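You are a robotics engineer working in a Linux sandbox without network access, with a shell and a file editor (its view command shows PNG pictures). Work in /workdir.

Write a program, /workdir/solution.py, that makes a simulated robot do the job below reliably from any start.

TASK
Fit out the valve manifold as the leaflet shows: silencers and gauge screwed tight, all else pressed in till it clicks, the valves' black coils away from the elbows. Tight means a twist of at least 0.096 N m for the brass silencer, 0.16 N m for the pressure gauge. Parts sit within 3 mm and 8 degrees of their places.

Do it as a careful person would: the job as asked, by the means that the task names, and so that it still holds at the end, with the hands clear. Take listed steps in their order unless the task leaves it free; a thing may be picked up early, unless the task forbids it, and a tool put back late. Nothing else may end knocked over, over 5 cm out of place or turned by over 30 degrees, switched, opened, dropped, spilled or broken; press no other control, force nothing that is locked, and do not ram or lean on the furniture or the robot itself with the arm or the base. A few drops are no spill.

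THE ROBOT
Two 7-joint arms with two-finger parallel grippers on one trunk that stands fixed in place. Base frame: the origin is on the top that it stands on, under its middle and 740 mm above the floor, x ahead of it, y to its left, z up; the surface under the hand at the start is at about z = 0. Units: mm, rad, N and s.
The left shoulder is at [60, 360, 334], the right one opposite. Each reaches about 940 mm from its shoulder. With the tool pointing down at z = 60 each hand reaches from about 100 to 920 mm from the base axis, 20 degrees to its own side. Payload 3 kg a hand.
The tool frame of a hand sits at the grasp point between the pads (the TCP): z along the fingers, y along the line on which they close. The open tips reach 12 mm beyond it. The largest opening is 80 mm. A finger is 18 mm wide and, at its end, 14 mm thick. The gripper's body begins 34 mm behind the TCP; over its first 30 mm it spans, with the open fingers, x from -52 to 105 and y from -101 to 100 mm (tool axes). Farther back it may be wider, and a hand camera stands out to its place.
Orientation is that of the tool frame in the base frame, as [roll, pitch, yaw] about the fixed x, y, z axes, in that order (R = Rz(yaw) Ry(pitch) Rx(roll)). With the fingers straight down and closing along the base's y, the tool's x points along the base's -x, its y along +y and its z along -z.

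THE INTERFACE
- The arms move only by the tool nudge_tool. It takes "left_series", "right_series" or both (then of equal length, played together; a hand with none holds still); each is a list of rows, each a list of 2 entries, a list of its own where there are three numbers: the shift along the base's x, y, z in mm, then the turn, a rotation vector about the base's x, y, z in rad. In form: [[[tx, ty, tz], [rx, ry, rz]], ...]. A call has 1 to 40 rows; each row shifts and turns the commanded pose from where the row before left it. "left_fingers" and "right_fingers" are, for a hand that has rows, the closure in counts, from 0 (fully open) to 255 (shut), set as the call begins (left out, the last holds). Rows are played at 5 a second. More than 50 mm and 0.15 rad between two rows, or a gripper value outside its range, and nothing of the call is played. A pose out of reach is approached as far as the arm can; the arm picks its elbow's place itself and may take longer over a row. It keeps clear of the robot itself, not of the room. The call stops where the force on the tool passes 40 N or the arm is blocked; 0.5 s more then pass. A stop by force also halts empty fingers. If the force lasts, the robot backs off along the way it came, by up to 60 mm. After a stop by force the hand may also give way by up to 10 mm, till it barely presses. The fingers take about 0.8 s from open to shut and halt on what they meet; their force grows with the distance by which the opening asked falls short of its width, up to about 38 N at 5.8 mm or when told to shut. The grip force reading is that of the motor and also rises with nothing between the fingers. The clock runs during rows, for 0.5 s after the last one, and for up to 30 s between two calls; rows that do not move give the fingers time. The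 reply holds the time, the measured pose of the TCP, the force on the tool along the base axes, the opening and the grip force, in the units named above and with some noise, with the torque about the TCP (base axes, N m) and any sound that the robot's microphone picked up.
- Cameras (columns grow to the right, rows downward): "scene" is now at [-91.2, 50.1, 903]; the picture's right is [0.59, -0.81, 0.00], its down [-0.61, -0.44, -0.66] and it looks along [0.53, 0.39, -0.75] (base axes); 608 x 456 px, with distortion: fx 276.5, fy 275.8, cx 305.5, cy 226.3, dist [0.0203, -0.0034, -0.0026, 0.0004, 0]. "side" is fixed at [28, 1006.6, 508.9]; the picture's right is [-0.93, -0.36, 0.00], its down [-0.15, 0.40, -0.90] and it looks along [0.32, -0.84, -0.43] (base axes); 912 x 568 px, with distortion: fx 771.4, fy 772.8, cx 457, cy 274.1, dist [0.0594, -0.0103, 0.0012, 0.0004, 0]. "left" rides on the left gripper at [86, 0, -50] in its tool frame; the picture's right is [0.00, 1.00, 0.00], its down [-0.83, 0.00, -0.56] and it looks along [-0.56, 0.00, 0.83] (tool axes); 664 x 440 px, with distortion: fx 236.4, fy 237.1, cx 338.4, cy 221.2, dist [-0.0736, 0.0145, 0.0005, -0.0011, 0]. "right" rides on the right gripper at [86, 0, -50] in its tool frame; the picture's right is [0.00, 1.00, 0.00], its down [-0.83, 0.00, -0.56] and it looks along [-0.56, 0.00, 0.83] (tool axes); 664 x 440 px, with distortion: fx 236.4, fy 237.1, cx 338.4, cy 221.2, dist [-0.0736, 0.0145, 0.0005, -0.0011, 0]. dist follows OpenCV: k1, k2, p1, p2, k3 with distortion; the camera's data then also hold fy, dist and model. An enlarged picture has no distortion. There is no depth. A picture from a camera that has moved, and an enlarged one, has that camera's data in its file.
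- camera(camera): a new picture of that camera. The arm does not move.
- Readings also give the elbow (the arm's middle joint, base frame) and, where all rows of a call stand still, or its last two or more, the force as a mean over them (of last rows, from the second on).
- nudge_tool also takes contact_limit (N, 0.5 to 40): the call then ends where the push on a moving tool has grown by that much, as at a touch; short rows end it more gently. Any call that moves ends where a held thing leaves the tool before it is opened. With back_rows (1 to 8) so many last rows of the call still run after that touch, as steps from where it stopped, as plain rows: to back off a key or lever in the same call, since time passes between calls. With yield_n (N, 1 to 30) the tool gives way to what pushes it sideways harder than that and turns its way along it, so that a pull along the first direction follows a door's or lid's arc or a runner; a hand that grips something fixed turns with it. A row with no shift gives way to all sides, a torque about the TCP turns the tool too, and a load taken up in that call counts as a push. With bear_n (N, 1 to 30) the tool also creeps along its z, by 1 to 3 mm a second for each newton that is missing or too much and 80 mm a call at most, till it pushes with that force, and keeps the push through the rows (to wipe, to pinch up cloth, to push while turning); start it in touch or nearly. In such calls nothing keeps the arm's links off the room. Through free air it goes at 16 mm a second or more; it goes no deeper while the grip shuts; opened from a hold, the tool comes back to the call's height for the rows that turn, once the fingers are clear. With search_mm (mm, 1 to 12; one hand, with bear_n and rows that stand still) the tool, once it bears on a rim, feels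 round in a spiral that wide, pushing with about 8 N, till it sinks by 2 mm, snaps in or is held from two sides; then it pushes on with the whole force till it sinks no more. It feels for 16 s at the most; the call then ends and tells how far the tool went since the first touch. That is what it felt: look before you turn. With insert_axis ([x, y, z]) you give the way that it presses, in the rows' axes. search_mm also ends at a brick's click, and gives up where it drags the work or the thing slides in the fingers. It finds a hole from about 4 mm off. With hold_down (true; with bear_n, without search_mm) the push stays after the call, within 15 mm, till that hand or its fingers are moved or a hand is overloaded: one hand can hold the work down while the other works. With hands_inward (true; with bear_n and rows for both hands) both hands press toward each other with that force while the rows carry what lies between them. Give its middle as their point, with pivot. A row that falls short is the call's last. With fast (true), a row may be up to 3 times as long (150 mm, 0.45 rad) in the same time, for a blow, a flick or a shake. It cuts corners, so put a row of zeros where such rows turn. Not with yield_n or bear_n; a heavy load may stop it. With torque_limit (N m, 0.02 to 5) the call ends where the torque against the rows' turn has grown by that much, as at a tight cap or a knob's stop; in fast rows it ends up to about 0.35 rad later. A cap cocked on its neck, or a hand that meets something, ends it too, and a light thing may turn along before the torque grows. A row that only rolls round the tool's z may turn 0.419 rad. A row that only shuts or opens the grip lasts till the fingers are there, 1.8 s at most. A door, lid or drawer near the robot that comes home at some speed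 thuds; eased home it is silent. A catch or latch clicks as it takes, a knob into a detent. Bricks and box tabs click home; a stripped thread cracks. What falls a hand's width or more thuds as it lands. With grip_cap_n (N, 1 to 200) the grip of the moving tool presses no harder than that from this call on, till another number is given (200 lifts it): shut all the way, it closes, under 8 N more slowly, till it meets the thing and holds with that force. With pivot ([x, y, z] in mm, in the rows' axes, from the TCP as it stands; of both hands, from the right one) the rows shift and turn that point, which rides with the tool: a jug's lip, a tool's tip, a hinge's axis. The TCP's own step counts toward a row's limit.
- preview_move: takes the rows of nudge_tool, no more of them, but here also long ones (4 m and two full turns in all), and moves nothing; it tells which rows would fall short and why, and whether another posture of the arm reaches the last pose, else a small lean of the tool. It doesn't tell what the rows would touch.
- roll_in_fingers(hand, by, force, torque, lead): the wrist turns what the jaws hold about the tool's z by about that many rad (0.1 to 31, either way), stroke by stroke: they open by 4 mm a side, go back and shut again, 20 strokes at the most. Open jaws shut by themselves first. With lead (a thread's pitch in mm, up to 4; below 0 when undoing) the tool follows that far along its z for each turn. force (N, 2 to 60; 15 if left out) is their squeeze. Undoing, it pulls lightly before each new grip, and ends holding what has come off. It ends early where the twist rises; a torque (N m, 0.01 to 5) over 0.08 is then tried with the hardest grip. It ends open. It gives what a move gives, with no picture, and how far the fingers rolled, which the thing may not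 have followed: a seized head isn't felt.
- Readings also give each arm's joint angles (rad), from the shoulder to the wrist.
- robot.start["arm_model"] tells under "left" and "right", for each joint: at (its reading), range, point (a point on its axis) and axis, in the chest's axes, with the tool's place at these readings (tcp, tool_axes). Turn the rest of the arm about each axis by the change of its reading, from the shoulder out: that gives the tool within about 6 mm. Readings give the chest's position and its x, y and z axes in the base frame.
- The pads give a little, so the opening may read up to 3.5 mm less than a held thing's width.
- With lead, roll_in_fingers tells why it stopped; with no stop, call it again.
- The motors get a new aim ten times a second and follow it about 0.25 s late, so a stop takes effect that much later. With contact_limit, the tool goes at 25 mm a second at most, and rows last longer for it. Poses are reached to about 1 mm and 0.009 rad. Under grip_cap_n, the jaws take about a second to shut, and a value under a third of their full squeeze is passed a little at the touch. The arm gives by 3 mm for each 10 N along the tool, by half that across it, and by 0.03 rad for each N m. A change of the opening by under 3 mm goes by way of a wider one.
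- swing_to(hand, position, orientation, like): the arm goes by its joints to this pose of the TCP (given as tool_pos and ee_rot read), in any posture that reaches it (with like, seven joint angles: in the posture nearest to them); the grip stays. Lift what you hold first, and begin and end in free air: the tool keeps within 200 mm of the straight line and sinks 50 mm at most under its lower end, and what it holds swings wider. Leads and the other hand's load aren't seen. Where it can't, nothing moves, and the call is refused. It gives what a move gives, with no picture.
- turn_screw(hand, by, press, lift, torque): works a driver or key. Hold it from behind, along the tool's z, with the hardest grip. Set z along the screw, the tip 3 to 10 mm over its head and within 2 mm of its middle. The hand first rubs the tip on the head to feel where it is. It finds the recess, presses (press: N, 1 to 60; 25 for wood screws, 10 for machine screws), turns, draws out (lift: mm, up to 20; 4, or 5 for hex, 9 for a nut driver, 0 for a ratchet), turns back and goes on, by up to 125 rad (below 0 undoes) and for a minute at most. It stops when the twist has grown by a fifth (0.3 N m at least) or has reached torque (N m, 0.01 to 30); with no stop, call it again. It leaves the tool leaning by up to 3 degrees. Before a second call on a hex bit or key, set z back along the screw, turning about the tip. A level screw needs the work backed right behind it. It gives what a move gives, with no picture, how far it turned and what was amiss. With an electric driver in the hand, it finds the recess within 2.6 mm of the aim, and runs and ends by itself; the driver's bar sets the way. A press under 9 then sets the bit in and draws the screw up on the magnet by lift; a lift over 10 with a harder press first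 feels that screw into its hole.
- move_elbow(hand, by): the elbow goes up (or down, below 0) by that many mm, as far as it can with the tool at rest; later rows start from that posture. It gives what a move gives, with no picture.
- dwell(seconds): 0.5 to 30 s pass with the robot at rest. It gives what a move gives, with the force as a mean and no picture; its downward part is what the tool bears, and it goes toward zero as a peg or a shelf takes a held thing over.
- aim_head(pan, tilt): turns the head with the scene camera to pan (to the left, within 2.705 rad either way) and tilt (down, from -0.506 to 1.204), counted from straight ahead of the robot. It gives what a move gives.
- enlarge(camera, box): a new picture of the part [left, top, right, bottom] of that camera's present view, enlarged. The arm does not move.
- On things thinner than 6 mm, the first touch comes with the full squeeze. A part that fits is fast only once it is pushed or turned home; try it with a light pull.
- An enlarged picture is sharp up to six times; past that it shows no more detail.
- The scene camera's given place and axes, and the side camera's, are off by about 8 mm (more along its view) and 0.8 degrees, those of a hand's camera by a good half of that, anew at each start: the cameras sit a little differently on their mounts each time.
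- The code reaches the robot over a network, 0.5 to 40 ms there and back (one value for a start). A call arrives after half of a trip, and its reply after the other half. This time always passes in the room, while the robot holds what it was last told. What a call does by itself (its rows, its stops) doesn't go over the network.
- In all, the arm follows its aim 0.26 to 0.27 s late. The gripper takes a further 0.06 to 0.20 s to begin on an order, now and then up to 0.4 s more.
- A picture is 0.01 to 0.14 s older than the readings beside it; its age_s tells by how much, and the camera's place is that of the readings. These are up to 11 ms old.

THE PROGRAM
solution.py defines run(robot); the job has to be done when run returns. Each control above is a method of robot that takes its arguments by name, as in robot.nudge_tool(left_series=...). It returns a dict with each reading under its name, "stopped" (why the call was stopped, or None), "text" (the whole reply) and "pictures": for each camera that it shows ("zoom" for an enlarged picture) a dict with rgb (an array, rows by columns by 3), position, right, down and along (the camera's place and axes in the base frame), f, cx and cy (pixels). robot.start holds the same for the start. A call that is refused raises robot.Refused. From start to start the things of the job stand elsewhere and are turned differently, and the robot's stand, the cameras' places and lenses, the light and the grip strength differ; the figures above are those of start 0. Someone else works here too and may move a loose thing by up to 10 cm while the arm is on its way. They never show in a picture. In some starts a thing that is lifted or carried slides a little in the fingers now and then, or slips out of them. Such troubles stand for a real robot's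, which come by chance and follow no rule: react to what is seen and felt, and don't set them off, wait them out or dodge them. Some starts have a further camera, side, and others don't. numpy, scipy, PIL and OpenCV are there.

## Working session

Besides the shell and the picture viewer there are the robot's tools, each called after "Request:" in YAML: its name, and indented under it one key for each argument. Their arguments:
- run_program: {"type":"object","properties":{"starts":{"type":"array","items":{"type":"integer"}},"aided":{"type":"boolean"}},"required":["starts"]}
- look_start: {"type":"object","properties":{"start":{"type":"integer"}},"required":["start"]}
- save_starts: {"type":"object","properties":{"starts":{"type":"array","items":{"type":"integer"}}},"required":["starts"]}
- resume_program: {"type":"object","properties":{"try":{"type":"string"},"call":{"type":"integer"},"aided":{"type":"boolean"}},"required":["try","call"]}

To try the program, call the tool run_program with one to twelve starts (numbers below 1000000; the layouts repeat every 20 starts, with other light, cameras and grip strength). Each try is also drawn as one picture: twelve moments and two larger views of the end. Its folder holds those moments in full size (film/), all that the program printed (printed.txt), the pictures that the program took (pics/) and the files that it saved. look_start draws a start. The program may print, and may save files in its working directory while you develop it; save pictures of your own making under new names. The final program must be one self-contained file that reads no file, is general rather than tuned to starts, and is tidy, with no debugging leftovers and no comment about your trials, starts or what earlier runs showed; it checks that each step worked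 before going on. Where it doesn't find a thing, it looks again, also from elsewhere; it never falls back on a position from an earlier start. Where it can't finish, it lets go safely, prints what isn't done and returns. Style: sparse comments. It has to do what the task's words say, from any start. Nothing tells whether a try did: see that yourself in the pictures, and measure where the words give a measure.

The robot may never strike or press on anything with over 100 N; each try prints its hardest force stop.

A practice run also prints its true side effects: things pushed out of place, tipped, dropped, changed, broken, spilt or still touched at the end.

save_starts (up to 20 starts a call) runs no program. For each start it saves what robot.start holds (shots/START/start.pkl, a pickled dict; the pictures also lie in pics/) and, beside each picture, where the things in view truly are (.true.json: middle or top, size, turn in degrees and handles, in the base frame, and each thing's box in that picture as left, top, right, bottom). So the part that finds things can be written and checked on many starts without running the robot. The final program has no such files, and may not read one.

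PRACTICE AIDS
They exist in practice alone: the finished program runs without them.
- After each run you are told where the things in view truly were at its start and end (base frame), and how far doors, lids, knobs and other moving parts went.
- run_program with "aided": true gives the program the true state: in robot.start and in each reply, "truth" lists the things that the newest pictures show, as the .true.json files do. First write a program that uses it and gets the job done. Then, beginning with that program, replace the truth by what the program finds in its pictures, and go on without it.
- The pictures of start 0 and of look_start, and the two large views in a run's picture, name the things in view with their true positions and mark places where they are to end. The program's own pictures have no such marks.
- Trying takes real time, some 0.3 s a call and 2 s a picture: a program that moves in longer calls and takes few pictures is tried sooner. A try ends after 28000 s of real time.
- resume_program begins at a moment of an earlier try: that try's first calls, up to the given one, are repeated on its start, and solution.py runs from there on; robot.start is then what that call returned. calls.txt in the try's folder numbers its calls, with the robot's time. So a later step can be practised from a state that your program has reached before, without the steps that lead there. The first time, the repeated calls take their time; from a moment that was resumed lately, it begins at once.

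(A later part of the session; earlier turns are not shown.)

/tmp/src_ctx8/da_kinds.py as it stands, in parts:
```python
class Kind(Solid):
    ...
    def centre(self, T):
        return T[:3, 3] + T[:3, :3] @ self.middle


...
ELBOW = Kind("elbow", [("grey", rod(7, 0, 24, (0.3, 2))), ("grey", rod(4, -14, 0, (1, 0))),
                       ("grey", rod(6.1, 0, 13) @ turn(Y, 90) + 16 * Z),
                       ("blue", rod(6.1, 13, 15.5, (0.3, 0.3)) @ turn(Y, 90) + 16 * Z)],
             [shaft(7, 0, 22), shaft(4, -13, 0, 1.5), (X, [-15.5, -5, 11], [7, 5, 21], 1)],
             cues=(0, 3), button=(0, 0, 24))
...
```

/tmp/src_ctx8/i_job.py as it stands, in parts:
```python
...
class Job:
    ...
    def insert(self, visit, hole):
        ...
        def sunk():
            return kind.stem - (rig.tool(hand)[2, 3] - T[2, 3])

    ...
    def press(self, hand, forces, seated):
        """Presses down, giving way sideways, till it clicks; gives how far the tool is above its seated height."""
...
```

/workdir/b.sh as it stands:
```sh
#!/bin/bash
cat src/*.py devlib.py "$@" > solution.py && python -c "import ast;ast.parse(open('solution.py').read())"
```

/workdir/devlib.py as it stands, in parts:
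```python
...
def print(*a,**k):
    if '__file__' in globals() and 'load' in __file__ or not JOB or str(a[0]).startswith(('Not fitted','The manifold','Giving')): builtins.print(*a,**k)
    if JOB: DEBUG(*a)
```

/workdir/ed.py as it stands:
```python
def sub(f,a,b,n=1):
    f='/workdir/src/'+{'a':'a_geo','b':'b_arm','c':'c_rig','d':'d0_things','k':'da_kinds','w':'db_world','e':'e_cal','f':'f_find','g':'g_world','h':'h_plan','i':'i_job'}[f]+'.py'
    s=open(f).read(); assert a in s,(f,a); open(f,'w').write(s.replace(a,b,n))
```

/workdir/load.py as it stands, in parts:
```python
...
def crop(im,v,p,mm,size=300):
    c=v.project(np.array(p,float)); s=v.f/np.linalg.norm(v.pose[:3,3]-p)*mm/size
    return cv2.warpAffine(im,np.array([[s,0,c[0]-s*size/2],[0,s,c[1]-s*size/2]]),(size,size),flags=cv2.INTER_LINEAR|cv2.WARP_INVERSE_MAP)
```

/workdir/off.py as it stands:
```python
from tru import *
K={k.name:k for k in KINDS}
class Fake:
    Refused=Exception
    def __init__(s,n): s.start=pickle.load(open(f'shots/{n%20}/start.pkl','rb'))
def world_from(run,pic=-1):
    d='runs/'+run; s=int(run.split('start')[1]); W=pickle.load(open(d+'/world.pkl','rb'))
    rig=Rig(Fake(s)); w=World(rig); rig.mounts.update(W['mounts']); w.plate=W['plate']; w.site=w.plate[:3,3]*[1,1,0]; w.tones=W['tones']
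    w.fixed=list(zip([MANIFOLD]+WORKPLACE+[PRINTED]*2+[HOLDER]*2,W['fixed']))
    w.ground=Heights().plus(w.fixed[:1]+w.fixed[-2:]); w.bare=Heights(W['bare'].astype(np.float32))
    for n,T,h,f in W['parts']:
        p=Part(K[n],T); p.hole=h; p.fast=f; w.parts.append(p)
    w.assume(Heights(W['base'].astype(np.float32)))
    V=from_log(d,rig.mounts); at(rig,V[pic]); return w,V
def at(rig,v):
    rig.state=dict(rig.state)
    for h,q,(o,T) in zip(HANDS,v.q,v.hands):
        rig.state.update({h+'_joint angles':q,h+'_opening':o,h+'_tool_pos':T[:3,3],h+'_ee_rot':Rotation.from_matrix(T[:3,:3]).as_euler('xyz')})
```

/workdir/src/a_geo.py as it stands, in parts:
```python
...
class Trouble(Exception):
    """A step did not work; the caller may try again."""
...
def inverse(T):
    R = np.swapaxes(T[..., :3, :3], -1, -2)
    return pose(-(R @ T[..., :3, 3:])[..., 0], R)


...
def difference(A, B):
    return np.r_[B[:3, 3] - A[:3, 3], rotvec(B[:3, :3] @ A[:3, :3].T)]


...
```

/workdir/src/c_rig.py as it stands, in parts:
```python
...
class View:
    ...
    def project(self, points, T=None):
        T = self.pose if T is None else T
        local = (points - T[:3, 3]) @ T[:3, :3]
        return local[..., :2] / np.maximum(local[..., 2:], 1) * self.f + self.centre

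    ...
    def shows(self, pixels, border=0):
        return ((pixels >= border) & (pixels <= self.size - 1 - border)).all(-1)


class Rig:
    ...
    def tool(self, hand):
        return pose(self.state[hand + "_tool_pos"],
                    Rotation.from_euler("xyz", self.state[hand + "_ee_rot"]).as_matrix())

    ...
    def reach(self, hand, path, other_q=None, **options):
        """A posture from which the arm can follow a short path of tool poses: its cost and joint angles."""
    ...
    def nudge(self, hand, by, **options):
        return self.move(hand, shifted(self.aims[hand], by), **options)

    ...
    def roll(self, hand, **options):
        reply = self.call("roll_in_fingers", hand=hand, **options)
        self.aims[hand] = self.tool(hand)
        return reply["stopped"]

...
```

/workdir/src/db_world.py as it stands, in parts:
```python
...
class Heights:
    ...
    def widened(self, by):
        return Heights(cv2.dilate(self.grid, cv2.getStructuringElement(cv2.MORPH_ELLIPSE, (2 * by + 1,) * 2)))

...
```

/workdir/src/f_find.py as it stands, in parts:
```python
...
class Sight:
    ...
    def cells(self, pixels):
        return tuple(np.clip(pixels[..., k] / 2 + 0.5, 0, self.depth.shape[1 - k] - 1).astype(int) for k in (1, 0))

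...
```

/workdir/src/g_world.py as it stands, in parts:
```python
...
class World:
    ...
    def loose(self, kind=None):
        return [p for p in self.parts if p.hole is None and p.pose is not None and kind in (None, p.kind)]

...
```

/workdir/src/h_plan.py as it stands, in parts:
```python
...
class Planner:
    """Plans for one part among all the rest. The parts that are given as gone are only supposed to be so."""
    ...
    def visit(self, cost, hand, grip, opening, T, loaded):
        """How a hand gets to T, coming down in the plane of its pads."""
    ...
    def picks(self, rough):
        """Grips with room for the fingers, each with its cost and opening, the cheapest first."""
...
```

```bash
cd /workdir && grep -h "lowered\|searched" runs/02[47]*/debug.txt | head -0; for r in 024_start2 024_start11 024_start10 027_start12; do grep "insert\|lowered\|searched\|roll_in\|fasten" runs/$r/debug.txt | head -22 | cut -c1-260 | sed 's/times; .*//' ; echo; done | head -70
```

```text
434 #64 [c123] insert right 0.68 27.00 0.81 [ 0.18 -0.14 30.84]
444 #65 [c129]  lowered 2.60 [-1.3 -0.9  0.3]
447 #65 [c130]  searched 5.20 [-0.2  0.2  1.4] [-0.   0.1  3.8 -0.1  0.4 -0.1]
477 #65       call 131 roll_in_fingers right [224.1, 258.7, 59.8] [1.1, -1.0, -0.7] [0.02, 0.03, -0.03] 28.10 {'fingers rolled': '7.505', 'strokes': '7'}
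516 #65       call 132 roll_in_fingers right [224.3, 258.7, 58.5] [0.0, 0.0, 0.6] [0.01, 0.01, 0.03] 28.20 {'fingers rolled': '7.33', 'strokes': '7'}
560 #65       call 133 roll_in_fingers right [224.2, 258.6, 57.5] [-0.1, -0.6, -0.3] [0.02, 0.0, -0.02] 28.10 {'fingers rolled': '8.203', 'strokes': '8'}
579 #65       call 134 roll_in_fingers right [224.1, 258.8, 57.0] [-0.3, 0.3, 0.0] [-0.03, -0.01, -0.03] 28.20 {'stopped': 'the twist at the wrist rose to the torque asked for', 'fingers rolled': '1.431', 'strokes': '3'}
738 #76 [c189] insert right 0.18 27.00 0.28 [ 0.27 -0.31 33.25]
750 #77 [c196]  lowered 2.50 [-0.1 -0.9  0.3]
754 #77 [c197]  searched 6.50 [-1.3  0.4  0.5] [ 0.1 -1.   2.5  0.1  0.2 -0.4]
769 #80 [c204] fasten silencer [275.9 259.1  43.4] t0.0 y1 ERR[-0.1  0.1 -1.6] t0 y-149 right 0.08
807 #80       call 210 roll_in_fingers right [276.1, 259.1, 56.9] [0.4, -0.6, -0.1] [-0.03, -0.01, 0.05] 28.50 {'fingers rolled': '16.755', 'strokes': '6'}
834 #80       call 211 roll_in_fingers right [276.1, 259.1, 56.3] [0.3, 0.3, 0.3] [0.03, 0.02, 0.0] 28.50 {'stopped': 'the twist at the wrist rose to the torque asked for', 'fingers rolled': '8.116', 'strokes': '5'}
917 #87 [c239] insert right 0.07 51.00 0.32 [-0.4   0.2  26.42]
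932 #88 [c246]  lowered 3.71 [-0.8  0.2 -0.5]
937 #88 [c247]  searched 3.71 [1.3 1.2 1.2] [ 0.  -0.2  5.3 -0.1  0.1 -0.6]
995 #88       call 248 roll_in_fingers right [249.8, 47.2, 54.5] [-0.3, 0.1, 0.5] [-0.01, 0.01, -0.02] 63.60 {'fingers rolled': '16.406', 'strokes': '6'}
1043 #88       call 249 roll_in_fingers right [249.9, 46.9, 52.4] [0.2, -0.1, -0.1] [0.04, -0.02, -0.02] 63.60 {'stopped': 'the twist at the wrist rose to the torque asked for', 'fingers rolled': '8.57', 'strokes': '5'}
1108 #95 [c279] insert right 1.80 22.50 30.50 [36.79 -0.14 29.45]
1119 #96 [c286]  lowered 1.41 [-1.9 -0.6 -0.7]
1121 #96 [c287]  searched 7.41 [-0.5  1.   0.3] [-0.  -0.1  4.6  0.1  1.1 -0.3]
1129 #97 [c292] fasten blue valve [263.9 213.2  41. ] t0.0 y0 ERR[-2.1  0.2 -3. ] t5 y0 right 0.01

471 #62 [c118] insert left 2.63 27.00 0.73 [ 0.29 -0.1  28.01]
491 #63 [c127]  lowered 4.88 [-2.  -0.3  0.1]
501 #63 [c128]  searched 5.78 [-0.5 -0.9  1.4] [ 0.2  0.4  3.2 -0.9  0.1 -0.8]
542 #63       call 129 roll_in_fingers left [274.4, 359.0, 54.9] [-0.3, -0.2, 1.4] [-0.04, 0.01, -0.03] 27.60 {'fingers rolled': '9.076', 'strokes': '9'}
581 #63       call 130 roll_in_fingers left [273.9, 359.0, 52.0] [-1.0, -0.1, 0.3] [-0.01, -0.01, -0.02] 28.50 {'fingers rolled': '7.33', 'strokes': '7'}
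615 #63       call 131 roll_in_fingers left [274.5, 359.0, 50.6] [-0.1, 0.2, 0.6] [-0.01, 0.01, 0.01] 28.80 {'fingers rolled': '7.33', 'strokes': '7'}
634 #63       call 132 roll_in_fingers left [274.1, 359.2, 49.8] [0.3, 0.1, -0.1] [0.0, -0.04, -0.01] 28.60 {'stopped': 'the twist at the wrist rose to the torque asked for', 'fingers rolled': '2.147', 'strokes': '4'}
687 #66 [c147] insert right 0.30 27.00 0.19 [ 0.03  0.33 30.11]
701 #67 [c155]  lowered 2.43 [-0.4 -1.3  0. ]
708 #67 [c156]  searched 4.53 [ 0.2 -0.5  1.4] [ 0.1  0.2  4.5  0.4  0.2 -0.5]
747 #67       call 157 roll_in_fingers right [326.5, 358.9, 57.1] [-0.1, 0.1, 0.7] [0.02, 0.04, 0.01] 28.60 {'fingers rolled': '20.612', 'strokes': '7'}
769 #67       call 158 roll_in_fingers right [326.4, 358.6, 56.3] [-0.4, -0.2, 0.1] [0.03, -0.01, 0.01] 28.60 {'stopped': 'the twist at the wrist rose to the torque asked for', 'fingers rolled': '4.433', 'strokes': '4'}
799 #70 [c171] insert right 0.37 51.00 2.28 [ 0.06  0.86 26.42]
811 #71 [c178]  lowered 3.12 [-0.7  0.4 -0.7]
826 #71 [c179]  searched 3.22 [-1.2 -4.4  7.3] [ 0.1 -0.2  5.8  0.4  0.1 -3.7]
864 #71       call 180 roll_in_fingers right [300.2, 146.8, 51.6] [0.1, 0.6, -0.2] [0.01, 0.02, 0.0] 64.00 {'fingers rolled': '21.118', 'strokes': '7'}
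884 #71       call 181 roll_in_fingers right [300.0, 147.0, 50.3] [0.2, -0.3, 0.2] [0.03, -0.01, 0.01] 63.90 {'stopped': 'the twist at the wrist rose to the torque asked for', 'fingers rolled': '3.718', 'strokes': '4'}
947 #78 [c220] insert right 0.50 65.00 0.25 [14.9  -1.81 21.28]
962 #79 [c226]  lowered 4.41 [ 0.2  1.6 -0.8]
1089 #89 [c280] insert right 0.08 65.00 0.36 [14.89 -0.96 28.13]
1100 #90 [c286]  lowered 2.32 [-0.2  2.6 -0.6]
1110 #90 [c287]  searched 8.32 [-1.2  1.1  1.4] [ 0.1  2.4  3.7 -1.5 -0.1  0.4]

432 #63 [c121] insert right 0.71 27.00 0.19 [ 0.01 -0.01 27.17]
442 #64 [c127]  lowered 4.90 [-0.7 -0.1  1.1]
451 #64 [c128]  searched 5.00 [ 1.1 -0.6  0.2] [ 1.  -1.2  4.   1.  -0.6 -1.4]
484 #64       call 129 roll_in_fingers right [224.2, 258.7, 56.6] [1.0, 0.4, 0.1] [-0.01, -0.01, 0.0] 28.60 {'fingers rolled': '8.029', 'strokes': '8'}
522 #64       call 130 roll_in_fingers right [224.0, 258.9, 55.7] [-0.1, -0.3, -1.1] [-0.02, -0.02, -0.03] 28.60 {'fingers rolled': '7.156', 'strokes': '7'}
563 #64       call 131 roll_in_fingers right [223.7, 259.4, 55.2] [-0.6, 0.1, 0.3] [-0.03, 0.02, -0.01] 28.60 {'fingers rolled': '7.33', 'strokes': '7'}
585 #64       call 132 roll_in_fingers right [223.7, 259.5, 54.3] [-0.5, 0.5, -0.4] [0.02, 0.02, -0.02] 28.60 {'stopped': 'the twist at the wrist rose to the torque asked for', 'fingers rolled': '2.478', 'strokes': '4'}
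628 #67 [c145] insert right 0.14 27.00 1.49 [-0.17  0.28 22.76]
638 #68 [c151]  lowered 2.46 [-1.4 -0.9 -0.1]
642 #68 [c152]  searched 4.76 [ 0.1  1.3 -0.5] [-0.2 -1.   4.2  1.  -0.1  0.1]
671 #68       call 153 roll_in_fingers right [276.7, 258.4, 49.3] [0.1, -0.3, -0.8] [-0.01, 0.03, 0.01] 28.20 {'fingers rolled': '16.406', 'strokes': '6'}
698 #68       call 154 roll_in_fingers right [275.5, 258.4, 48.0] [0.6, 0.1, -0.6] [-0.01, -0.03, -0.03] 28.20 {'stopped': 'the twist at the wrist rose to the torque asked for', 'fingers rolled': '8.762', 'strokes': '5'}
732 #71 [c167] insert right 0.06 51.00 0.80 [ 0.27 -0.02 26.48]
746 #72 [c174]  lowered 3.30 [-0.2 -0.3  0.4]
751 #72 [c175]  searched 3.50 [-0.2  0.  -0.1] [ 0.1 -0.4  5.5 -0.3 -0.3 -0.3]
788 #72       call 176 roll_in_fingers right [250.1, 47.5, 54.8] [-0.4, 1.0, 0.3] [-0.01, 0.0, 0.0] 63.80 {'fingers rolled': '16.581', 'strokes': '6'}
815 #72       call 177 roll_in_fingers right [249.8, 46.6, 52.4] [-0.3, 0.7, -1.3] [0.01, 0.02, -0.01] 63.60 {'stopped': 'the twist at the wrist rose to the torque asked for', 'fingers rolled': '8.116', 'strokes': '5'}
835 #75 [c189] insert right 1.54 22.50 0.70 [15.52  0.11 27.66]
848 #76 [c195]  lowered 4.29 [ 0.8  0.4 -1. ]
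929 #83 [c240] insert right 0.03 65.00 0.55 [14.76 -0.32 28.26]
946 #84 [c248]  lowered 4.34 [-0.1  0.9 -2.2]
984 #87 [c263] insert right 0.05 65.00 0.94 [14.92 -1.14 14.74]

1458 #65 [c142] insert left 3.86 27.00 0.41 [ 0.48  0.15 23.39]
```

```bash
cd /workdir && python3 - <<'E'
from ed import sub
sub('k','''    The button is where a fingertip presses it home.
''','''    Entry is how far it drops into its hole by itself, and the button is where a fingertip presses it home.
''')
sub('k','repeat=360, torque=0.0, lead=0.0, cues=(0,), button=(0, 0, 0)):','repeat=360, torque=0.0, lead=0.0, entry=8.0, cues=(0,), button=(0, 0, 0)):')
sub('k','self.torque, self.lead, self.button = torque, lead, np.array(button)','self.torque, self.lead, self.entry, self.button = torque, lead, entry, np.array(button)')
sub('k','torque=0.096, lead=1.2)','torque=0.096, lead=1.2, entry=5)')
sub('k','torque=0.16, lead=1.4, cues','torque=0.16, lead=1.4, entry=3.3, cues')
sub('i','if kind.torque or sunk() < 4:','if sunk() < min(kind.entry - 1, 4):')
sub('i','''sunk() < (1.5 if kind.torque else 4):
            rig.nudge(hand, 35 * Z, speed=8)
            raise Trouble("the part did not go into its hole")
''','''sunk() < kind.entry / 2:
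            rig.nudge(hand, 35 * Z, speed=8)
            raise Trouble("the part did not go into its hole")
''')
sub('i','''        if not kind.torque:
            self.press(hand, (19, 25), T[2, 3])
''','''        self.press(hand, [5] if kind.torque else [19, 25], T[2, 3])
''')
sub('i','''        for _ in range(10):
            stopped = self.rig.roll(hand, by=31, force=15, torque=1.3 * kind.torque, lead=kind.lead)
            if stopped:
                return "rose to the torque" in stopped
''','''        start = self.rig.tool(hand)
        for _ in range(8):
            stopped = self.rig.roll(hand, by=31, force=15, torque=1.3 * kind.torque, lead=kind.lead)
            if np.linalg.norm(difference(start, self.rig.tool(hand))[:2]) > 4:
                break
            if stopped:
                return "rose to the torque" in stopped
''')
sub('i','if (merit < 0.95 or gap','if (merit < 0.7 or gap')
sub('c','''        local, alone = inverse(other_tool), at_work and not hands_meet
''','''        local, alone = inverse(other_tool), at_work and not hands_meet
        spare = 25 if hands_meet else 3 if at_work else 15
''')
sub('c','- (3 if at_work else 15),','- spare,')
sub('c','def reach(self, hand, path, other_q=None, **options):','def reach(self, hand, path, other_q=None, margin=0, **options):')
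sub('c','np.where(free > 1, costs','np.where(free > margin, costs')
sub('h','''        self.maps = {by: self.heights.widened(by) for by in (2, 3, 5, 9)}
''','''        # A plan keeps some room in reserve, since the part never sits in the fingers quite as planned.
        held = part.pose is None
        self.margin = 0.5 if held else 3
        self.maps = {by: self.heights.widened(by - (held and by == 2)) for by in (2, 3, 5, 9)}
''')
sub('h','self.rig.reach(hand, path)[0]','self.rig.reach(hand, path, margin=self.margin)[0]')
sub('h','''        return visit if visit.cost < best.cost and self.rig.reach(visit.hand, visit.path)[1] is not None else best
''','''        sound = visit.cost < best.cost and self.rig.reach(visit.hand, visit.path, margin=self.margin)[1] is not None
        return visit if sound else best
''')
sub('h','self.rig.reach(giver, give)','self.rig.reach(giver, give, margin=3)')
sub('h','self.rig.reach(taker, take, q, hands_meet=True)','self.rig.reach(taker, take, q, 3, hands_meet=True)')
E
./b.sh; cat plan0.py | head -50
```

```text
from tru import *
class Fake:
    Refused=Exception
    def __init__(s,n): s.start=pickle.load(open(f'shots/{n%20}/start.pkl','rb'))
def world_of(s):
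    rig=Rig(Fake(s)); w=World(rig); m,w.plate=pickle.load(open(f'runs/018_start{s}/cal.pkl','rb')); w.site=w.plate[:3,3]*[1,1,0]
    K={k.name:k for k in KINDS}; w.parts=[Part(K[n],T) for n,T in pickle.load(open(f'near{s}.pkl','rb'))]
    fx=pickle.load(open(f'found{s}.pkl','rb'))[1]
    w.fixed=[(MANIFOLD,w.plate)]+[(x,pose(w.site)) for x in WORKPLACE]+list(zip([PRINTED]*2+[HOLDER]*2,fx))
    C,B=pickle.load(open(f'clut{s}.pkl','rb')); w.bare=Heights(B)
    w.assume(Heights(np.maximum(Heights().plus(w.fixed+[(UNSURVEYED[0],pose(w.site))]).grid,C)))
    return w
if __name__=='__main__':
  for s in map(int,sys.argv[1:]):
    w=world_of(s); print('==',s,end=' ')
    for kind,hole in STEPS:
        t0=time.time(); plans=[]
        for p in w.loose(kind):
            P=Planner(w,p,hole); plans.append((*P.fetching(),P))
        v,rough,P=min(plans,key=lambda x:x[0].cost); o=f"{kind.name[:3]} {v.cost:.1f}"
        if v.hand:
            o+=f"{v.hand[0]} w{v.grip.width:.0f}+{v.opening-v.grip.width:.0f} t{tilt_of(v.path[-1]):.0f}"
            if rough: o+=f" ROUGH {P.putting(v.hand,v.grip,P.part.pose[2,:3]).cost:.1f}"
            else:
              a=P.seating(v.hand,v.grip); b=P.passing(v.hand,v.grip) if a.cost>6 else NO_WAY
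              if min(a.cost,b.cost)>11: o+=f" PUT {P.putting(v.hand,v.grip,top_side(kind,v.grip)).cost:.1f}"
              elif b.cost<a.cost: o+=f" PASS w{b.grip.width:.0f} z{v.grip.pose[2,3]:.0f}/{b.grip.pose[2,3]:.0f} m{P.meeting(v.hand,v.grip,b.grip)[0].cost:.1f}"
        elif not P.room_at_hole(): o+=" HOLE"
        print(o+f" ({time.time()-t0:.0f}s)",end='; ',flush=True)
        P.part.pose=w.seat(hole); P.part.hole=hole; w.update()
    print()
```

Request:
run_program:
  starts: [40,41,43,44,45,46,47]

```text
start 40: the program ran to its end; ended at 1670 s after 677 calls; force stops 0; side effects: none; picture: runs/028_start40/film.png
truly, at the start (base frame, mm): blue valve middle [377.0, 404.0, 27.0], turned -97.0 degrees; orange valve middle [455.0, 503.0, 35.0], turned -90.0 degrees; green valve middle [275.0, 502.0, 27.0], turned 175.0 degrees; blanking module middle [455.0, 347.0, 23.0], turned -90.0 degrees; elbow connector middle [391.0, 317.0, 19.0], turned -170.0 degrees; elbow connector middle [583.0, 49.0, 19.0], turned 160.0 degrees; elbow connector middle [392.0, 135.0, 7.0], turned -29.0 degrees; stop plug middle [343.0, 530.0, 17.0], turned -6.0 degrees; brass silencer middle [360.0, 360.0, 23.0], turned -62.0 degrees; brass silencer middle [345.0, 141.0, 23.0], turned 146.0 degrees; pressure gauge middle [403.0, 47.0, 22.0], turned -3.0 degrees; valve holder middle [455.0, 425.0, 10.0], turned -90.0 degrees; leaflet middle [624.0, -240.0, 133.0], turned -90.0 degrees; leaflet middle [624.0, 300.0, 133.0], turned -90.0 degrees; output flange middle [460.0, -20.0, 7.0], turned -90.0 degrees; pin carrier middle [455.0, -115.0, 29.0], turned -75.0 degrees
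truly, at the end (base frame, mm): blue valve middle [314.0, 362.0, 42.0], turned -90.0 degrees; orange valve middle [314.0, 327.0, 41.0], turned -90.0 degrees; green valve middle [314.0, 255.0, 41.0], turned -90.0 degrees; blanking module middle [314.0, 291.0, 29.0], turned -90.0 degrees; elbow connector middle [263.0, 362.0, 31.0], turned -91.0 degrees; elbow connector middle [263.0, 255.0, 31.0], turned -90.0 degrees; elbow connector middle [263.0, 327.0, 31.0], turned -89.0 degrees; stop plug middle [266.0, 291.0, 30.0], turned -54.0 degrees; brass silencer middle [326.0, 409.0, 41.0], turned 129.0 degrees; brass silencer middle [274.0, 409.0, 41.0], turned -53.0 degrees; pressure gauge middle [300.0, 197.0, 39.0], turned -89.0 degrees
truly, parts that move: third main switch turns from 0 (shut) to 90 (open) degrees: 90 at the start, 90 to 90 on the way, 90 at the end
The manifold is fitted out.

start 41: the program ran to its end; ended at 2573 s after 1019 calls; force stops 0; side effects: none; picture: runs/028_start41/film.png
truly, at the start (base frame, mm): blue valve middle [257.0, 374.0, 27.0], turned -43.0 degrees; orange valve middle [540.0, 420.0, 27.0], turned 130.0 degrees; green valve middle [386.0, 424.0, 27.0], turned 64.0 degrees; blanking module middle [328.0, 218.0, 15.0], turned -75.0 degrees; elbow connector middle [331.0, 161.0, 19.0], turned 71.0 degrees; elbow connector middle [459.0, -50.0, 7.0], turned 32.0 degrees; elbow connector middle [316.0, 324.0, 19.0], turned 1.0 degrees; stop plug middle [341.0, 20.0, 17.0], turned 20.0 degrees; brass silencer middle [473.0, -118.0, 23.0], turned -9.0 degrees; brass silencer middle [338.0, 100.0, 23.0], turned 23.0 degrees; pressure gauge middle [350.0, -69.0, 22.0], turned -105.0 degrees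; leaflet middle [574.0, 150.0, 133.0], turned -90.0 degrees; third main switch middle [571.0, 542.0, 8.0], turned to 90.0 degrees (shut 0.0, open 90.0); valve holder middle [405.0, 275.0, 10.0], turned -90.0 degrees; fitting holder middle [405.0, 25.0, 10.0], turned -90.0 degrees; output flange middle [410.0, -170.0, 7.0], turned -90.0 degrees
truly, at the end (base frame, mm): blue valve middle [264.0, 213.0, 41.0], turned -90.0 degrees; orange valve middle [264.0, 177.0, 41.0], turned -90.0 degrees; green valve middle [264.0, 105.0, 41.0], turned -90.0 degrees; blanking module middle [264.0, 141.0, 29.0], turned -90.0 degrees; elbow connector middle [213.0, 213.0, 31.0], turned -90.0 degrees; elbow connector middle [459.0, -50.0, 7.0], turned 32.0 degrees; elbow connector middle [213.0, 177.0, 31.0], turned -92.0 degrees; stop plug middle [341.0, 20.0, 17.0], turned 20.0 degrees; brass silencer middle [224.0, 259.0, 41.0], turned 143.0 degrees; brass silencer middle [276.0, 259.0, 41.0], turned -20.0 degrees; pressure gauge middle [250.0, 47.0, 39.0], turned -80.0 degrees
truly, parts that move: third main switch turns from 0 (shut) to 90 (open) degrees: 90 at the start, 90 to 90 on the way, 90 at the end
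Giving up: the elbow could not be fitted.
Not fitted: elbow, plug

start 43: the program ran to its end; ended at 2122 s after 934 calls; force stops 1, the hardest at 47 N; side effects: none; picture: runs/028_start43/film.png
truly, at the start (base frame, mm): blue valve middle [459.0, 246.0, 35.0], turned -90.0 degrees; orange valve middle [376.0, 332.0, 9.0], turned 24.0 degrees; green valve middle [455.0, 435.0, 27.0], turned -74.0 degrees; blanking module middle [383.0, 197.0, 15.0], turned -168.0 degrees; elbow connector middle [357.0, -82.0, 19.0], turned 50.0 degrees; elbow connector middle [254.0, -77.0, 19.0], turned -104.0 degrees; elbow connector middle [551.0, -106.0, 19.0], turned -160.0 degrees; stop plug middle [341.0, -29.0, 17.0], turned 86.0 degrees; brass silencer middle [488.0, -139.0, 23.0], turned 172.0 degrees; brass silencer middle [381.0, 69.0, 23.0], turned 58.0 degrees; pressure gauge middle [422.0, -113.0, 22.0], turned 35.0 degrees; output flange middle [460.0, -170.0, 7.0], turned -90.0 degrees; leaflet middle [624.0, 150.0, 133.0], turned -90.0 degrees; valve holder middle [459.0, 272.0, 10.0], turned -90.0 degrees; fitting holder middle [455.0, 25.0, 10.0], turned -90.0 degrees; pin carrier middle [455.0, -265.0, 29.0], turned -75.0 degrees
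truly, at the end (base frame, mm): blue valve middle [314.0, 212.0, 41.0], turned -90.0 degrees; orange valve middle [314.0, 177.0, 41.0], turned -90.0 degrees; green valve middle [314.0, 105.0, 41.0], turned -90.0 degrees; blanking module middle [314.0, 141.0, 29.0], turned -90.0 degrees; elbow connector middle [263.0, 213.0, 31.0], turned -89.0 degrees; elbow connector middle [263.0, 105.0, 31.0], turned -90.0 degrees; elbow connector middle [263.0, 177.0, 31.0], turned -90.0 degrees; stop plug middle [266.0, 141.0, 29.0], turned 168.0 degrees; brass silencer middle [326.0, 259.0, 41.0], turned 121.0 degrees; brass silencer middle [274.0, 259.0, 41.0], turned -41.0 degrees; pressure gauge middle [300.0, 47.0, 39.0], turned -122.0 degrees
truly, parts that move: third main switch turns from 0 (shut) to 90 (open) degrees: 90 at the start, 90 to 90 on the way, 90 at the end
The manifold is fitted out.

start 44: the program ran to its end; ended at 1936 s after 801 calls; force stops 0; side effects: none; picture: runs/028_start44/film.png
truly, at the start (base frame, mm): blue valve middle [316.0, 195.0, 27.0], turned -15.0 degrees; orange valve middle [268.0, 392.0, 27.0], turned -134.0 degrees; green valve middle [279.0, 321.0, 27.0], turned -118.0 degrees; blanking module middle [430.0, 434.0, 15.0], turned 48.0 degrees; elbow connector middle [296.0, -14.0, 19.0], turned -11.0 degrees; elbow connector middle [326.0, 33.0, 19.0], turned 32.0 degrees; elbow connector middle [196.0, -39.0, 19.0], turned 71.0 degrees; stop plug middle [332.0, -50.0, 17.0], turned 114.0 degrees; brass silencer middle [371.0, 150.0, 9.0], turned 53.0 degrees; brass silencer middle [332.0, 129.0, 23.0], turned 12.0 degrees; pressure gauge middle [459.0, -133.0, 22.0], turned -3.0 degrees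; leaflet middle [567.0, 163.0, 133.0], turned -91.0 degrees; third main switch middle [570.0, 543.0, 8.0], turned to 90.0 degrees (shut 0.0, open 90.0); fitting holder middle [405.0, 25.0, 10.0], turned -90.0 degrees; valve holder middle [405.0, 275.0, 10.0], turned -90.0 degrees; output flange middle [421.0, -172.0, 7.0], turned -91.0 degrees
truly, at the end (base frame, mm): blue valve middle [264.0, 214.0, 41.0], turned -90.0 degrees; orange valve middle [264.0, 177.0, 41.0], turned -90.0 degrees; green valve middle [264.0, 105.0, 42.0], turned -90.0 degrees; blanking module middle [264.0, 141.0, 29.0], turned -90.0 degrees; elbow connector middle [213.0, 213.0, 31.0], turned -90.0 degrees; elbow connector middle [213.0, 105.0, 31.0], turned -89.0 degrees; elbow connector middle [213.0, 177.0, 31.0], turned -90.0 degrees; stop plug middle [216.0, 141.0, 29.0], turned 92.0 degrees; brass silencer middle [276.0, 259.0, 41.0], turned 7.0 degrees; brass silencer middle [224.0, 259.0, 41.0], turned -5.0 degrees; pressure gauge middle [250.0, 47.0, 39.0], turned -41.0 degrees
truly, parts that move: third main switch turns from 0 (shut) to 90 (open) degrees: 90 at the start, 90 to 90 on the way, 90 at the end
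The manifold is fitted out.

start 45: the program ran to its end; ended at 2046 s after 812 calls; force stops 0; side effects: none; picture: runs/028_start45/film.png
truly, at the start (base frame, mm): blue valve middle [399.0, 252.0, 35.0], turned -93.0 degrees; orange valve middle [369.0, 385.0, 35.0], turned 142.0 degrees; green valve middle [456.0, 433.0, 27.0], turned -120.0 degrees; blanking module middle [248.0, -57.0, 15.0], turned 97.0 degrees; elbow connector middle [318.0, 60.0, 7.0], turned -122.0 degrees; elbow connector middle [310.0, 226.0, 19.0], turned -63.0 degrees; elbow connector middle [324.0, 31.0, 10.0], turned 23.0 degrees; stop plug middle [316.0, 304.0, 17.0], turned -67.0 degrees; brass silencer middle [354.0, -135.0, 23.0], turned -104.0 degrees; brass silencer middle [430.0, 3.0, 35.0], turned -90.0 degrees; pressure gauge middle [436.0, -122.0, 21.0], turned 3.0 degrees; third main switch middle [570.0, 543.0, 8.0], turned to 90.0 degrees (shut 0.0, open 90.0); valve holder middle [400.0, 278.0, 10.0], turned -93.0 degrees; leaflet middle [574.0, 150.0, 133.0], turned -90.0 degrees; output flange middle [410.0, -171.0, 7.0], turned -90.0 degrees; fitting holder middle [405.0, 25.0, 10.0], turned -90.0 degrees
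truly, at the end (base frame, mm): blue valve middle [264.0, 213.0, 41.0], turned -90.0 degrees; orange valve middle [264.0, 177.0, 41.0], turned -90.0 degrees; green valve middle [264.0, 105.0, 42.0], turned -90.0 degrees; blanking module middle [264.0, 141.0, 29.0], turned -90.0 degrees; elbow connector middle [213.0, 105.0, 31.0], turned -90.0 degrees; elbow connector middle [213.0, 213.0, 31.0], turned -92.0 degrees; elbow connector middle [213.0, 177.0, 31.0], turned -90.0 degrees; stop plug middle [216.0, 141.0, 29.0], turned -98.0 degrees; brass silencer middle [276.0, 259.0, 41.0], turned 84.0 degrees; brass silencer middle [224.0, 259.0, 41.0], turned 177.0 degrees; pressure gauge middle [250.0, 47.0, 39.0], turned 3.0 degrees
truly, parts that move: third main switch turns from 0 (shut) to 90 (open) degrees: 90 at the start, 90 to 90 on the way, 90 at the end
The manifold is fitted out.

start 46: the program ran to its end; ended at 1899 s after 833 calls; force stops 0; side effects: none; picture: runs/028_start46/film.png
truly, at the start (base frame, mm): blue valve middle [304.0, 468.0, 27.0], turned -25.0 degrees; orange valve middle [367.0, 412.0, 27.0], turned 31.0 degrees; green valve middle [464.0, 338.0, 35.0], turned -94.0 degrees; blanking module middle [362.0, 335.0, 15.0], turned 68.0 degrees; elbow connector middle [364.0, 214.0, 19.0], turned 150.0 degrees; elbow connector middle [362.0, 102.0, 19.0], turned -46.0 degrees; elbow connector middle [477.0, 105.0, 25.0], turned -90.0 degrees; stop plug middle [270.0, 44.0, 17.0], turned 111.0 degrees; brass silencer middle [358.0, 162.0, 23.0], turned -32.0 degrees; brass silencer middle [416.0, -93.0, 23.0], turned -30.0 degrees; pressure gauge middle [364.0, 3.0, 22.0], turned -32.0 degrees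; leaflet middle [624.0, 200.0, 133.0], turned -90.0 degrees; fitting holder middle [455.0, 75.0, 10.0], turned -90.0 degrees; valve holder middle [462.0, 312.0, 10.0], turned -94.0 degrees; output flange middle [460.0, -120.0, 7.0], turned -90.0 degrees; pin carrier middle [455.0, -215.0, 29.0], turned -75.0 degrees
truly, at the end (base frame, mm): blue valve middle [314.0, 263.0, 41.0], turned -90.0 degrees; orange valve middle [314.0, 227.0, 42.0], turned -90.0 degrees; green valve middle [314.0, 155.0, 41.0], turned -90.0 degrees; blanking module middle [314.0, 191.0, 29.0], turned -90.0 degrees; elbow connector middle [263.0, 155.0, 31.0], turned -90.0 degrees; elbow connector middle [263.0, 228.0, 31.0], turned -91.0 degrees; elbow connector middle [263.0, 262.0, 31.0], turned -88.0 degrees; stop plug middle [266.0, 191.0, 29.0], turned 144.0 degrees; brass silencer middle [326.0, 309.0, 41.0], turned 130.0 degrees; brass silencer middle [274.0, 309.0, 41.0], turned -66.0 degrees; pressure gauge middle [300.0, 97.0, 39.0], turned 79.0 degrees
truly, parts that move: third main switch turns from 0 (shut) to 90 (open) degrees: 90 at the start, 90 to 90 on the way, 90 at the end
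The manifold is fitted out.

start 47: the program ran to its end; ended at 1617 s after 703 calls; force stops 0; side effects: none; picture: runs/028_start47/film.png
truly, at the start (base frame, mm): blue valve middle [462.0, 311.0, 35.0], turned -88.0 degrees; orange valve middle [357.0, 380.0, 27.0], turned -97.0 degrees; green valve middle [283.0, 410.0, 27.0], turned 142.0 degrees; blanking module middle [464.0, 259.0, 23.0], turned -88.0 degrees; elbow connector middle [384.0, 322.0, 19.0], turned -159.0 degrees; elbow connector middle [383.0, 33.0, 19.0], turned 148.0 degrees; elbow connector middle [225.0, 47.0, 19.0], turned -124.0 degrees; stop plug middle [378.0, 245.0, 7.0], turned -82.0 degrees; brass silencer middle [378.0, 194.0, 23.0], turned -130.0 degrees; brass silencer middle [368.0, 101.0, 23.0], turned 119.0 degrees; pressure gauge middle [397.0, -23.0, 22.0], turned -127.0 degrees; fitting holder middle [455.0, 75.0, 10.0], turned -90.0 degrees; leaflet middle [624.0, 200.0, 133.0], turned -90.0 degrees; output flange middle [460.0, -120.0, 7.0], turned -90.0 degrees; ball bearing middle [370.0, -135.0, 6.0], turned -90.0 degrees; third main switch middle [620.0, 593.0, 8.0], turned to 90.0 degrees (shut 0.0, open 90.0)
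truly, at the end (base frame, mm): blue valve middle [314.0, 264.0, 42.0], turned -90.0 degrees; orange valve middle [314.0, 228.0, 41.0], turned -90.0 degrees; green valve middle [314.0, 155.0, 41.0], turned -90.0 degrees; blanking module middle [314.0, 191.0, 29.0], turned -90.0 degrees; elbow connector middle [263.0, 262.0, 31.0], turned -90.0 degrees; elbow connector middle [263.0, 226.0, 31.0], turned -90.0 degrees; elbow connector middle [263.0, 155.0, 31.0], turned -90.0 degrees; stop plug middle [266.0, 191.0, 30.0], turned -100.0 degrees; brass silencer middle [274.0, 309.0, 41.0], turned 174.0 degrees; brass silencer middle [326.0, 309.0, 41.0], turned 96.0 degrees; pressure gauge middle [300.0, 97.0, 39.0], turned 137.0 degrees
truly, parts that move: third main switch turns from 0 (shut) to 90 (open) degrees: 90 at the start, 90 to 90 on the way, 90 at the end
The manifold is fitted out.
```

```bash
cd /workdir; cp solution.py /tmp/sol_028.py; awk 'NR%6==0' /tmp/mon.txt | head -14; for s in 40 41 43 44 45 46 47; do echo "== $s"; grep "TROUBLE" runs/028_start$s/debug.txt | cut -c1-170 | head -8; done
```

```text
== 40
== 41
861 #74 [c160] TROUBLE stopped (right hand): the held thing left the tool; the commanded pose is now the measured one 
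2299 #132 [c434] TROUBLE no free way for the arm 
3074 #178 [c677] TROUBLE no free way for the arm 
3100 #178 [c679] TROUBLE no free way for the arm 
3714 #245 [c863] TROUBLE there is no room for the hand 
3743 #247 [c867] TROUBLE there is no room for the hand 
3773 #249 [c871] TROUBLE there is no room for the hand 
3801 #251 [c875] TROUBLE there is no room for the hand 
== 43
2801 #160 [c670] TROUBLE the part has slipped out of the fingers 
3061 #175 [c720] TROUBLE no free way for the arm 
== 44
1936 #103 [c352] TROUBLE no free way for the arm 
== 45
1385 #74 [c201] TROUBLE no free way for the arm 
2050 #103 [c357] TROUBLE stopped (left hand): the held thing left the tool; the commanded pose is now the measured one 
== 46
1369 #78 [c226] TROUBLE stopped (right hand): the held thing left the tool; the commanded pose is now the measured one 
2257 #134 [c484] TROUBLE the part has slipped out of the fingers 
== 47
```

```bash
cd /workdir && grep -n "elbow" runs/028_start41/debug.txt | grep -v hints | cut -c1-150 | head -5; ./dg 028_start41 1 1000 | tail -n 130 | head -60
```

```text
12:553 #47  seen elbow [569.4 435.   13.6] t97.2 y17 0.62 3
14:604 #51  seen elbow [316.2 323.8  18.5] t0.3 y91 1.54 2
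16:639 #55  seen elbow [330.9 160.5  19.3] t0.2 y162 1.57 2
21:710 #65  seen elbow [545.  -70.6  13.5] t89.0 y-99 0.73 2
22:733 #68  seen elbow [225.   24.2   7.9] t84.8 y-86 0.87 3
3144 #180    held 1.33 1.38 [-0.4  0.   0.2  1.1 -0.2  1.7] [-0.2 -0.2  0.1  1.8  0.1  4.2]
3144 #180 [c689] held elbow [337.6  -1.  148. ] t1.3 y29 1.33 12.60
3146 #180 [c689] put 2.32 [ 310.13 -116.04   41.35]
3160 #181 [c694]  glance 1.38 1.19 [ 0.1  0.1 -0.2 -0.  -0.2 -0.1]
3166 #181       call 696 nudge_tool right [310.5, -115.0, 40.7] [-0.4, 0.1, -0.9] [-0.02, -0.01, -0.03] 12.50 {'stopped': "stopped in row 14 (right hand): LIMIT's line, as far along as ", 'stopped in 
3189 #183  seen elbow [ 310.7 -119.2   19.2] t0.2 y87 1.38 2
3227 #183 [c704] pick elbow [256.3 -87.7  19. ] t0.4 y148 right 2.95 14 27.00 0.39 False False
3241 #184 [c707]  hover 1.30 [ 0.1 -0.4 -0.  -0.  -0.  -0.4]
3259 #186    held 1.42 1.41 [-0.2  0.2  0.4  0.5 -0.   0.6] [-0.2  0.2  0.4  0.7 -0.   0.8]
3259 #186 [c717] held elbow [256.5 -87.3  84.8] t0.8 y148 1.42 13.10
3259 #186 [c717] onward 0.53 inf
3259 #186 [c717] insert right 0.53 18.50 0.55 [-0.45 -0.04 25.89]
3282 #187 [c724]  glance 0.92 1.29 [0.4 0.4 0.2 0.7 0.2 1.3]
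3295 #189    held 1.08 1.29 [ 1.1  0.1 -0.3  0.5  0.2  1.1] [ 1.1  0.1 -0.4  0.6  0.1  6.3]
3295 #189 [c728] held elbow [211.6 213.2  85.9] t0.6 y-6 1.29 12.80
3295 #189 [c728] onward 1.55 inf
3295 #189 [c728] insert right 1.55 18.50 1.11 [ 0.61 -0.25 25.53]
3309 #190 [c733]  glance 1.16 1.06 [-0.1 -0.   0.1 -0.   0.1  0. ]
3315 #190       call 736 nudge_tool right [215.8, 212.7, 60.9] [0.0, -0.5, -0.9] [0.03, -0.01, 0.0] 12.70 {'stopped': "stopped in row 9 (right hand): LIMIT's line, as far along as t", 'stopped in row 
3315 #190 [c736]  lowered 4.63 [ 0.  -0.5 -0.9]
3320 #190       call 737 nudge_tool right [216.2, 213.0, 51.7] [-0.4, -0.5, 18.2] [-0.01, -0.02, -0.01] 12.70 {'heard': 'snap'}
3320 #190 [c737]  pressed [-0.4 -0.5 18.2] 0.17 True
3329 #191 [c742]  judged elbow [212.9 212.8  31.5] t0.0 y3 0.80 0.47 [False False] True
3337 #191 [c742] pick elbow [ 310.7 -119.2   19.2] t0.2 y87 right 2.34 14 27.00 0.20 False False
3347 #192 [c746]  hover 1.27 [-0.4 -0.2 -0.   0.  -0.   0.1]
3366 #194    held 1.43 1.43 [ 0.1  0.6  0.4 -0.  -0.2 -0.1] [ 0.1  0.6  0.4 -0.1 -0.2 -0.2]
3366 #194 [c756] held elbow [ 310.2 -120.1   84.7] t0.4 y87 1.43 12.60
3367 #194 [c756] onward 1.52 inf
3367 #194 [c756] insert right 1.52 18.50 0.37 [ 0.07 -0.17 19.86]
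3386 #195 [c762]  glance 1.24 1.36 [ 1.1  0.   0.4  0.2 -0.4  0.6]
3391 #195       call 765 nudge_tool right [215.4, 176.9, 59.4] [0.4, 1.0, 0.1] [0.04, -0.04, 0.02] 12.90 {'stopped': "stopped in row 6 (right hand): LIMIT's line, as far along as t", 'stopped in row 6
3391 #195 [c765]  lowered 0.46 [0.4 1.  0.1]
3396 #195       call 766 nudge_tool right [216.5, 176.9, 51.3] [0.5, -0.4, 1.4] [0.02, 0.01, 0.02] 12.90 {'stopped': 'stopped in row 13 (right hand): it sank and bears again, or is held from two sides
3396 #195 [c766]  searched 8.56 [ 0.5 -0.4  1.4] [ 0.6  0.1  5.4  0.1 -0.  -0. ]
3400 #195       call 767 nudge_tool right [216.8, 176.5, 46.0] [-1.0, -0.3, 18.8] [-0.06, 0.11, 0.03] 12.90 {'heard': 'snap'}
3400 #195 [c767]  pressed [-1.  -0.3 18.8] 0.14 True
3408 #196 [c772]  judged elbow [212.9 176.9  31.4] t0.0 y1 0.90 0.44 [False False] True
3534 #223  seen plug [340.4  20.7  16.7] t0.7 y3 1.47 2
3556 #226  seen elbow [441.2 -66.6  12.1] t95.1 y93 0.80 3
3580 #229  seen elbow [381.2 -80.2   9.9] t79.4 y6 0.96 3
3595 #229 [c827] pick elbow [381.2 -80.2   9.9] t79.4 y6 left 18.44 40.00 53.00 10.00 True False
3617 #230 [c833]  hover 0.68 [-0.3  0.6 -0.   0.   0.   0.1]
3638 #233  seen elbow [368.9 -63.7  11.8] t93.7 y-117 0.75 3
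3685 #243  seen elbow [459.4 -50.3   7.4] t69.7 y165 1.55 3
3713 #245  seen elbow [459.3 -50.6   7.7] t68.9 y161 1.64 2
3714 #245 elbow: there is no room for the hand
3714 #245 [c863] TROUBLE there is no room for the hand 
3743 #247  seen elbow [459.3 -50.5   7.4] t69.2 y161 1.64 2
3743 #247 elbow: there is no room for the hand
3743 #247 [c867] TROUBLE there is no room for the hand 
3772 #249  seen elbow [459.2 -50.7   7.8] t68.8 y160 1.65 2
3773 #249 elbow: there is no room for the hand
3773 #249 [c871] TROUBLE there is no room for the hand 
3800 #251  seen elbow [459.2 -50.5   7.4] t69.6 y161 1.61 2
3801 #251 elbow: there is no room for the hand
3801 #251 [c875] TROUBLE there is no room for the hand 
3830 #253  seen elbow [459.3 -50.5   7.4] t69.6 y165 1.68 2
3830 #253 elbow: there is no room for the hand
3830 #253 [c880] TROUBLE there is no room for the hand 
3858 #255  seen elbow [459.2 -50.6   7.3] t68.3 y161 1.60 2
```

```bash
cd /workdir && cat /tmp/mon.txt | head; ps aux | grep mon.sh | head -2; cat > /tmp/v1.py <<'E'
import sys; sys.path.insert(0,'/workdir')
from off import *
w,V=world_from('028_start41')
ims=[bgr(V[i]) for i in (243,244)]
cv2.imwrite('/tmp/a.png',np.hstack(ims))
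for T in [T for _,T in w.fixed[-4:]]: print(T[:3,3], np.degrees(np.arctan2(T[1,0],T[0,0])))
p=w.loose(ELBOW)[0]; print(p.pose)
c=ELBOW.centre(p.pose); i,j=w.base.cells(c); g=w.base.grid[i-60:i+60,j-60:j+60]
cv2.imwrite('/tmp/b.png',cv2.resize(np.clip(g*4,0,255).astype(np.uint8)[::-1,::-1],None,fx=4,fy=4,interpolation=0))
P=Planner(w,p,9); print(len(P.picks(False)),len(P.picks(True)))
E
python3 /tmp/v1.py
```

```text
nohup: failed to run command 'setsid': No such file or directory
agent    13166  0.0  0.0   4320  2680 ?        S    04:15   0:00 grep mon.sh
[477.48 146.02   0.  ] -0.02192008334394481
[ 477.4  -391.63    0.  ] 0.021501540729398045
[408.55 275.22  -0.02] 1.6629953234943162
[543.42 201.95   0.  ] 0.0
[[ -0.41  -0.82   0.4  455.87]
 [  0.18  -0.51  -0.84 -45.6 ]
 [  0.89  -0.27   0.36   8.18]
 [  0.     0.     0.     1.  ]]
0 0
```

View /tmp/a.png

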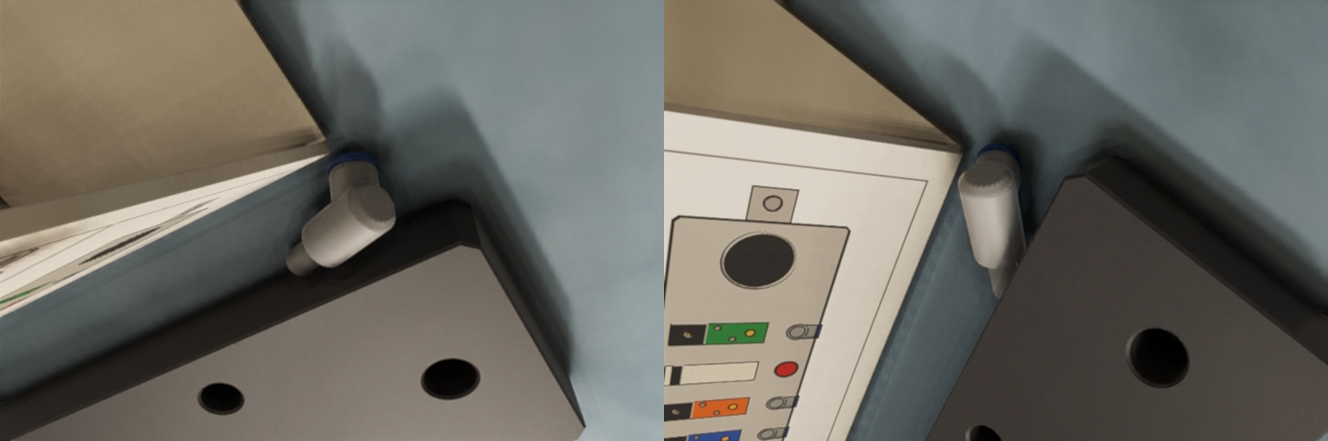

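```bash
cd /workdir && cat > /tmp/v1.py <<'E'
import sys; sys.path.insert(0,'/workdir')
from off import *
w,V=world_from('028_start41')
S=[v for v in V if v.tag in('sweep','-')]; print([(i,v.tag) for i,v in enumerate(V) if v.tag in('sweep','-')][-30:])
g=w.base.grid[150:750,400:1250]; im=cv2.applyColorMap(np.clip(g*3.5,0,255).astype(np.uint8)[::-1,::-1].copy(),cv2.COLORMAP_JET)
pt=np.array([405,25,20.]); ims=[crop(bgr(v),v,pt,330,300) for v in S if v.shows(v.project(pt),-40)]
print(len(ims)); ims=(ims+[ims[0]*0]*8)[:8]
top=np.vstack([np.hstack(ims[:4]),np.hstack(ims[4:])])
cv2.imwrite('/tmp/a.png',np.hstack([top,im[:600,100:800]]))
E
python3 /tmp/v1.py; sed -n 1,25p runs/028_start41/debug.txt | cut -c1-220
```

```text
[(29, 'sweep'), (30, 'sweep'), (31, 'sweep'), (32, 'sweep'), (33, 'sweep'), (196, 'sweep'), (197, 'sweep'), (198, 'sweep'), (199, 'sweep'), (200, 'sweep'), (201, 'sweep'), (202, 'sweep'), (203, 'sweep'), (204, 'sweep'), (205, 'sweep'), (206, 'sweep'), (207, 'sweep'), (208, 'sweep'), (209, 'sweep'), (210, 'sweep'), (211, 'sweep'), (212, 'sweep'), (213, 'sweep'), (214, 'sweep'), (215, 'sweep'), (216, 'sweep'), (217, 'sweep'), (218, 'sweep'), (219, 'sweep'), (220, 'sweep')]
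20
130 #40 plate [249.85 149.94  26.  ] 0.08
186 #40  hints silencer [(([337., 100.,  22.]), (1.42)), (([ 473., -119.,   20.]), (1.25))]
219 #40  hints gauge [(([350., -69.,  21.]), (1.77)), (([333., 332.,  17.]), 0), (([315., 173.,  17.]), 0)]
242 #40  hints blue valve [(([257., 375.,  27.]), (1.44))]
259 #40  hints orange valve [(([541., 420.,  26.]), (0.8))]
296 #40  hints blanking module [(([328., 218.,  14.]), (1.47)), (([315., 314.,  28.]), 0), (([334., 169.,  28.]), 0)]
320 #40  hints green valve [(([386., 424.,  26.]), (1.41))]
461 #40  hints elbow [(([331., 160.,  19.]), (1.35)), (([316., 323.,  19.]), (1.28)), (([552., 420.,   6.]), (0.9)), (([550., -70.,   9.]), (0.81))]
468 #40  hints plug [(([340.,  20.,  16.]), (1.31))]
498 #42  seen orange valve [540.7 420.1  26.3] t0.9 y-140 1.28 2
513 #44  seen green valve [386.1 424.6  26.5] t1.5 y154 1.57 2
553 #47  seen elbow [569.4 435.   13.6] t97.2 y17 0.62 3
588 #49  seen blue valve [256.4 374.4  26.5] t0.3 y47 1.56 2
604 #51  seen elbow [316.2 323.8  18.5] t0.3 y91 1.54 2
622 #53  seen blanking module [328.1 217.8  14.9] t0.3 y15 1.38 2
639 #55  seen elbow [330.9 160.5  19.3] t0.2 y162 1.57 2
654 #57  seen silencer [338.1 100.1  22.3] t0.5 y-38 1.68 2
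670 #59  seen plug [340.3  20.6  16.7] t0.4 y9 1.59 2
681 #61  seen gauge [350.  -69.1  21.4] t0.7 y0 1.71 2
696 #63  seen silencer [ 472.9 -117.9   21.6] t0.6 y-8 1.68 2
710 #65  seen elbow [545.  -70.6  13.5] t89.0 y-99 0.73 2
733 #68  seen elbow [225.   24.2   7.9] t84.8 y-86 0.87 3
756 #71  seen elbow [232.1 253.1  12.4] t66.1 y-96 0.80 3
794 #71 [c143] pick silencer [338.1 100.1  22.3] t0.5 y-38 right 0.03 18 31.00 0.49 False False
818 #72 [c146]  hover 1.61 [ 0.  -0.2  0.   0.   0.   0.1]
```

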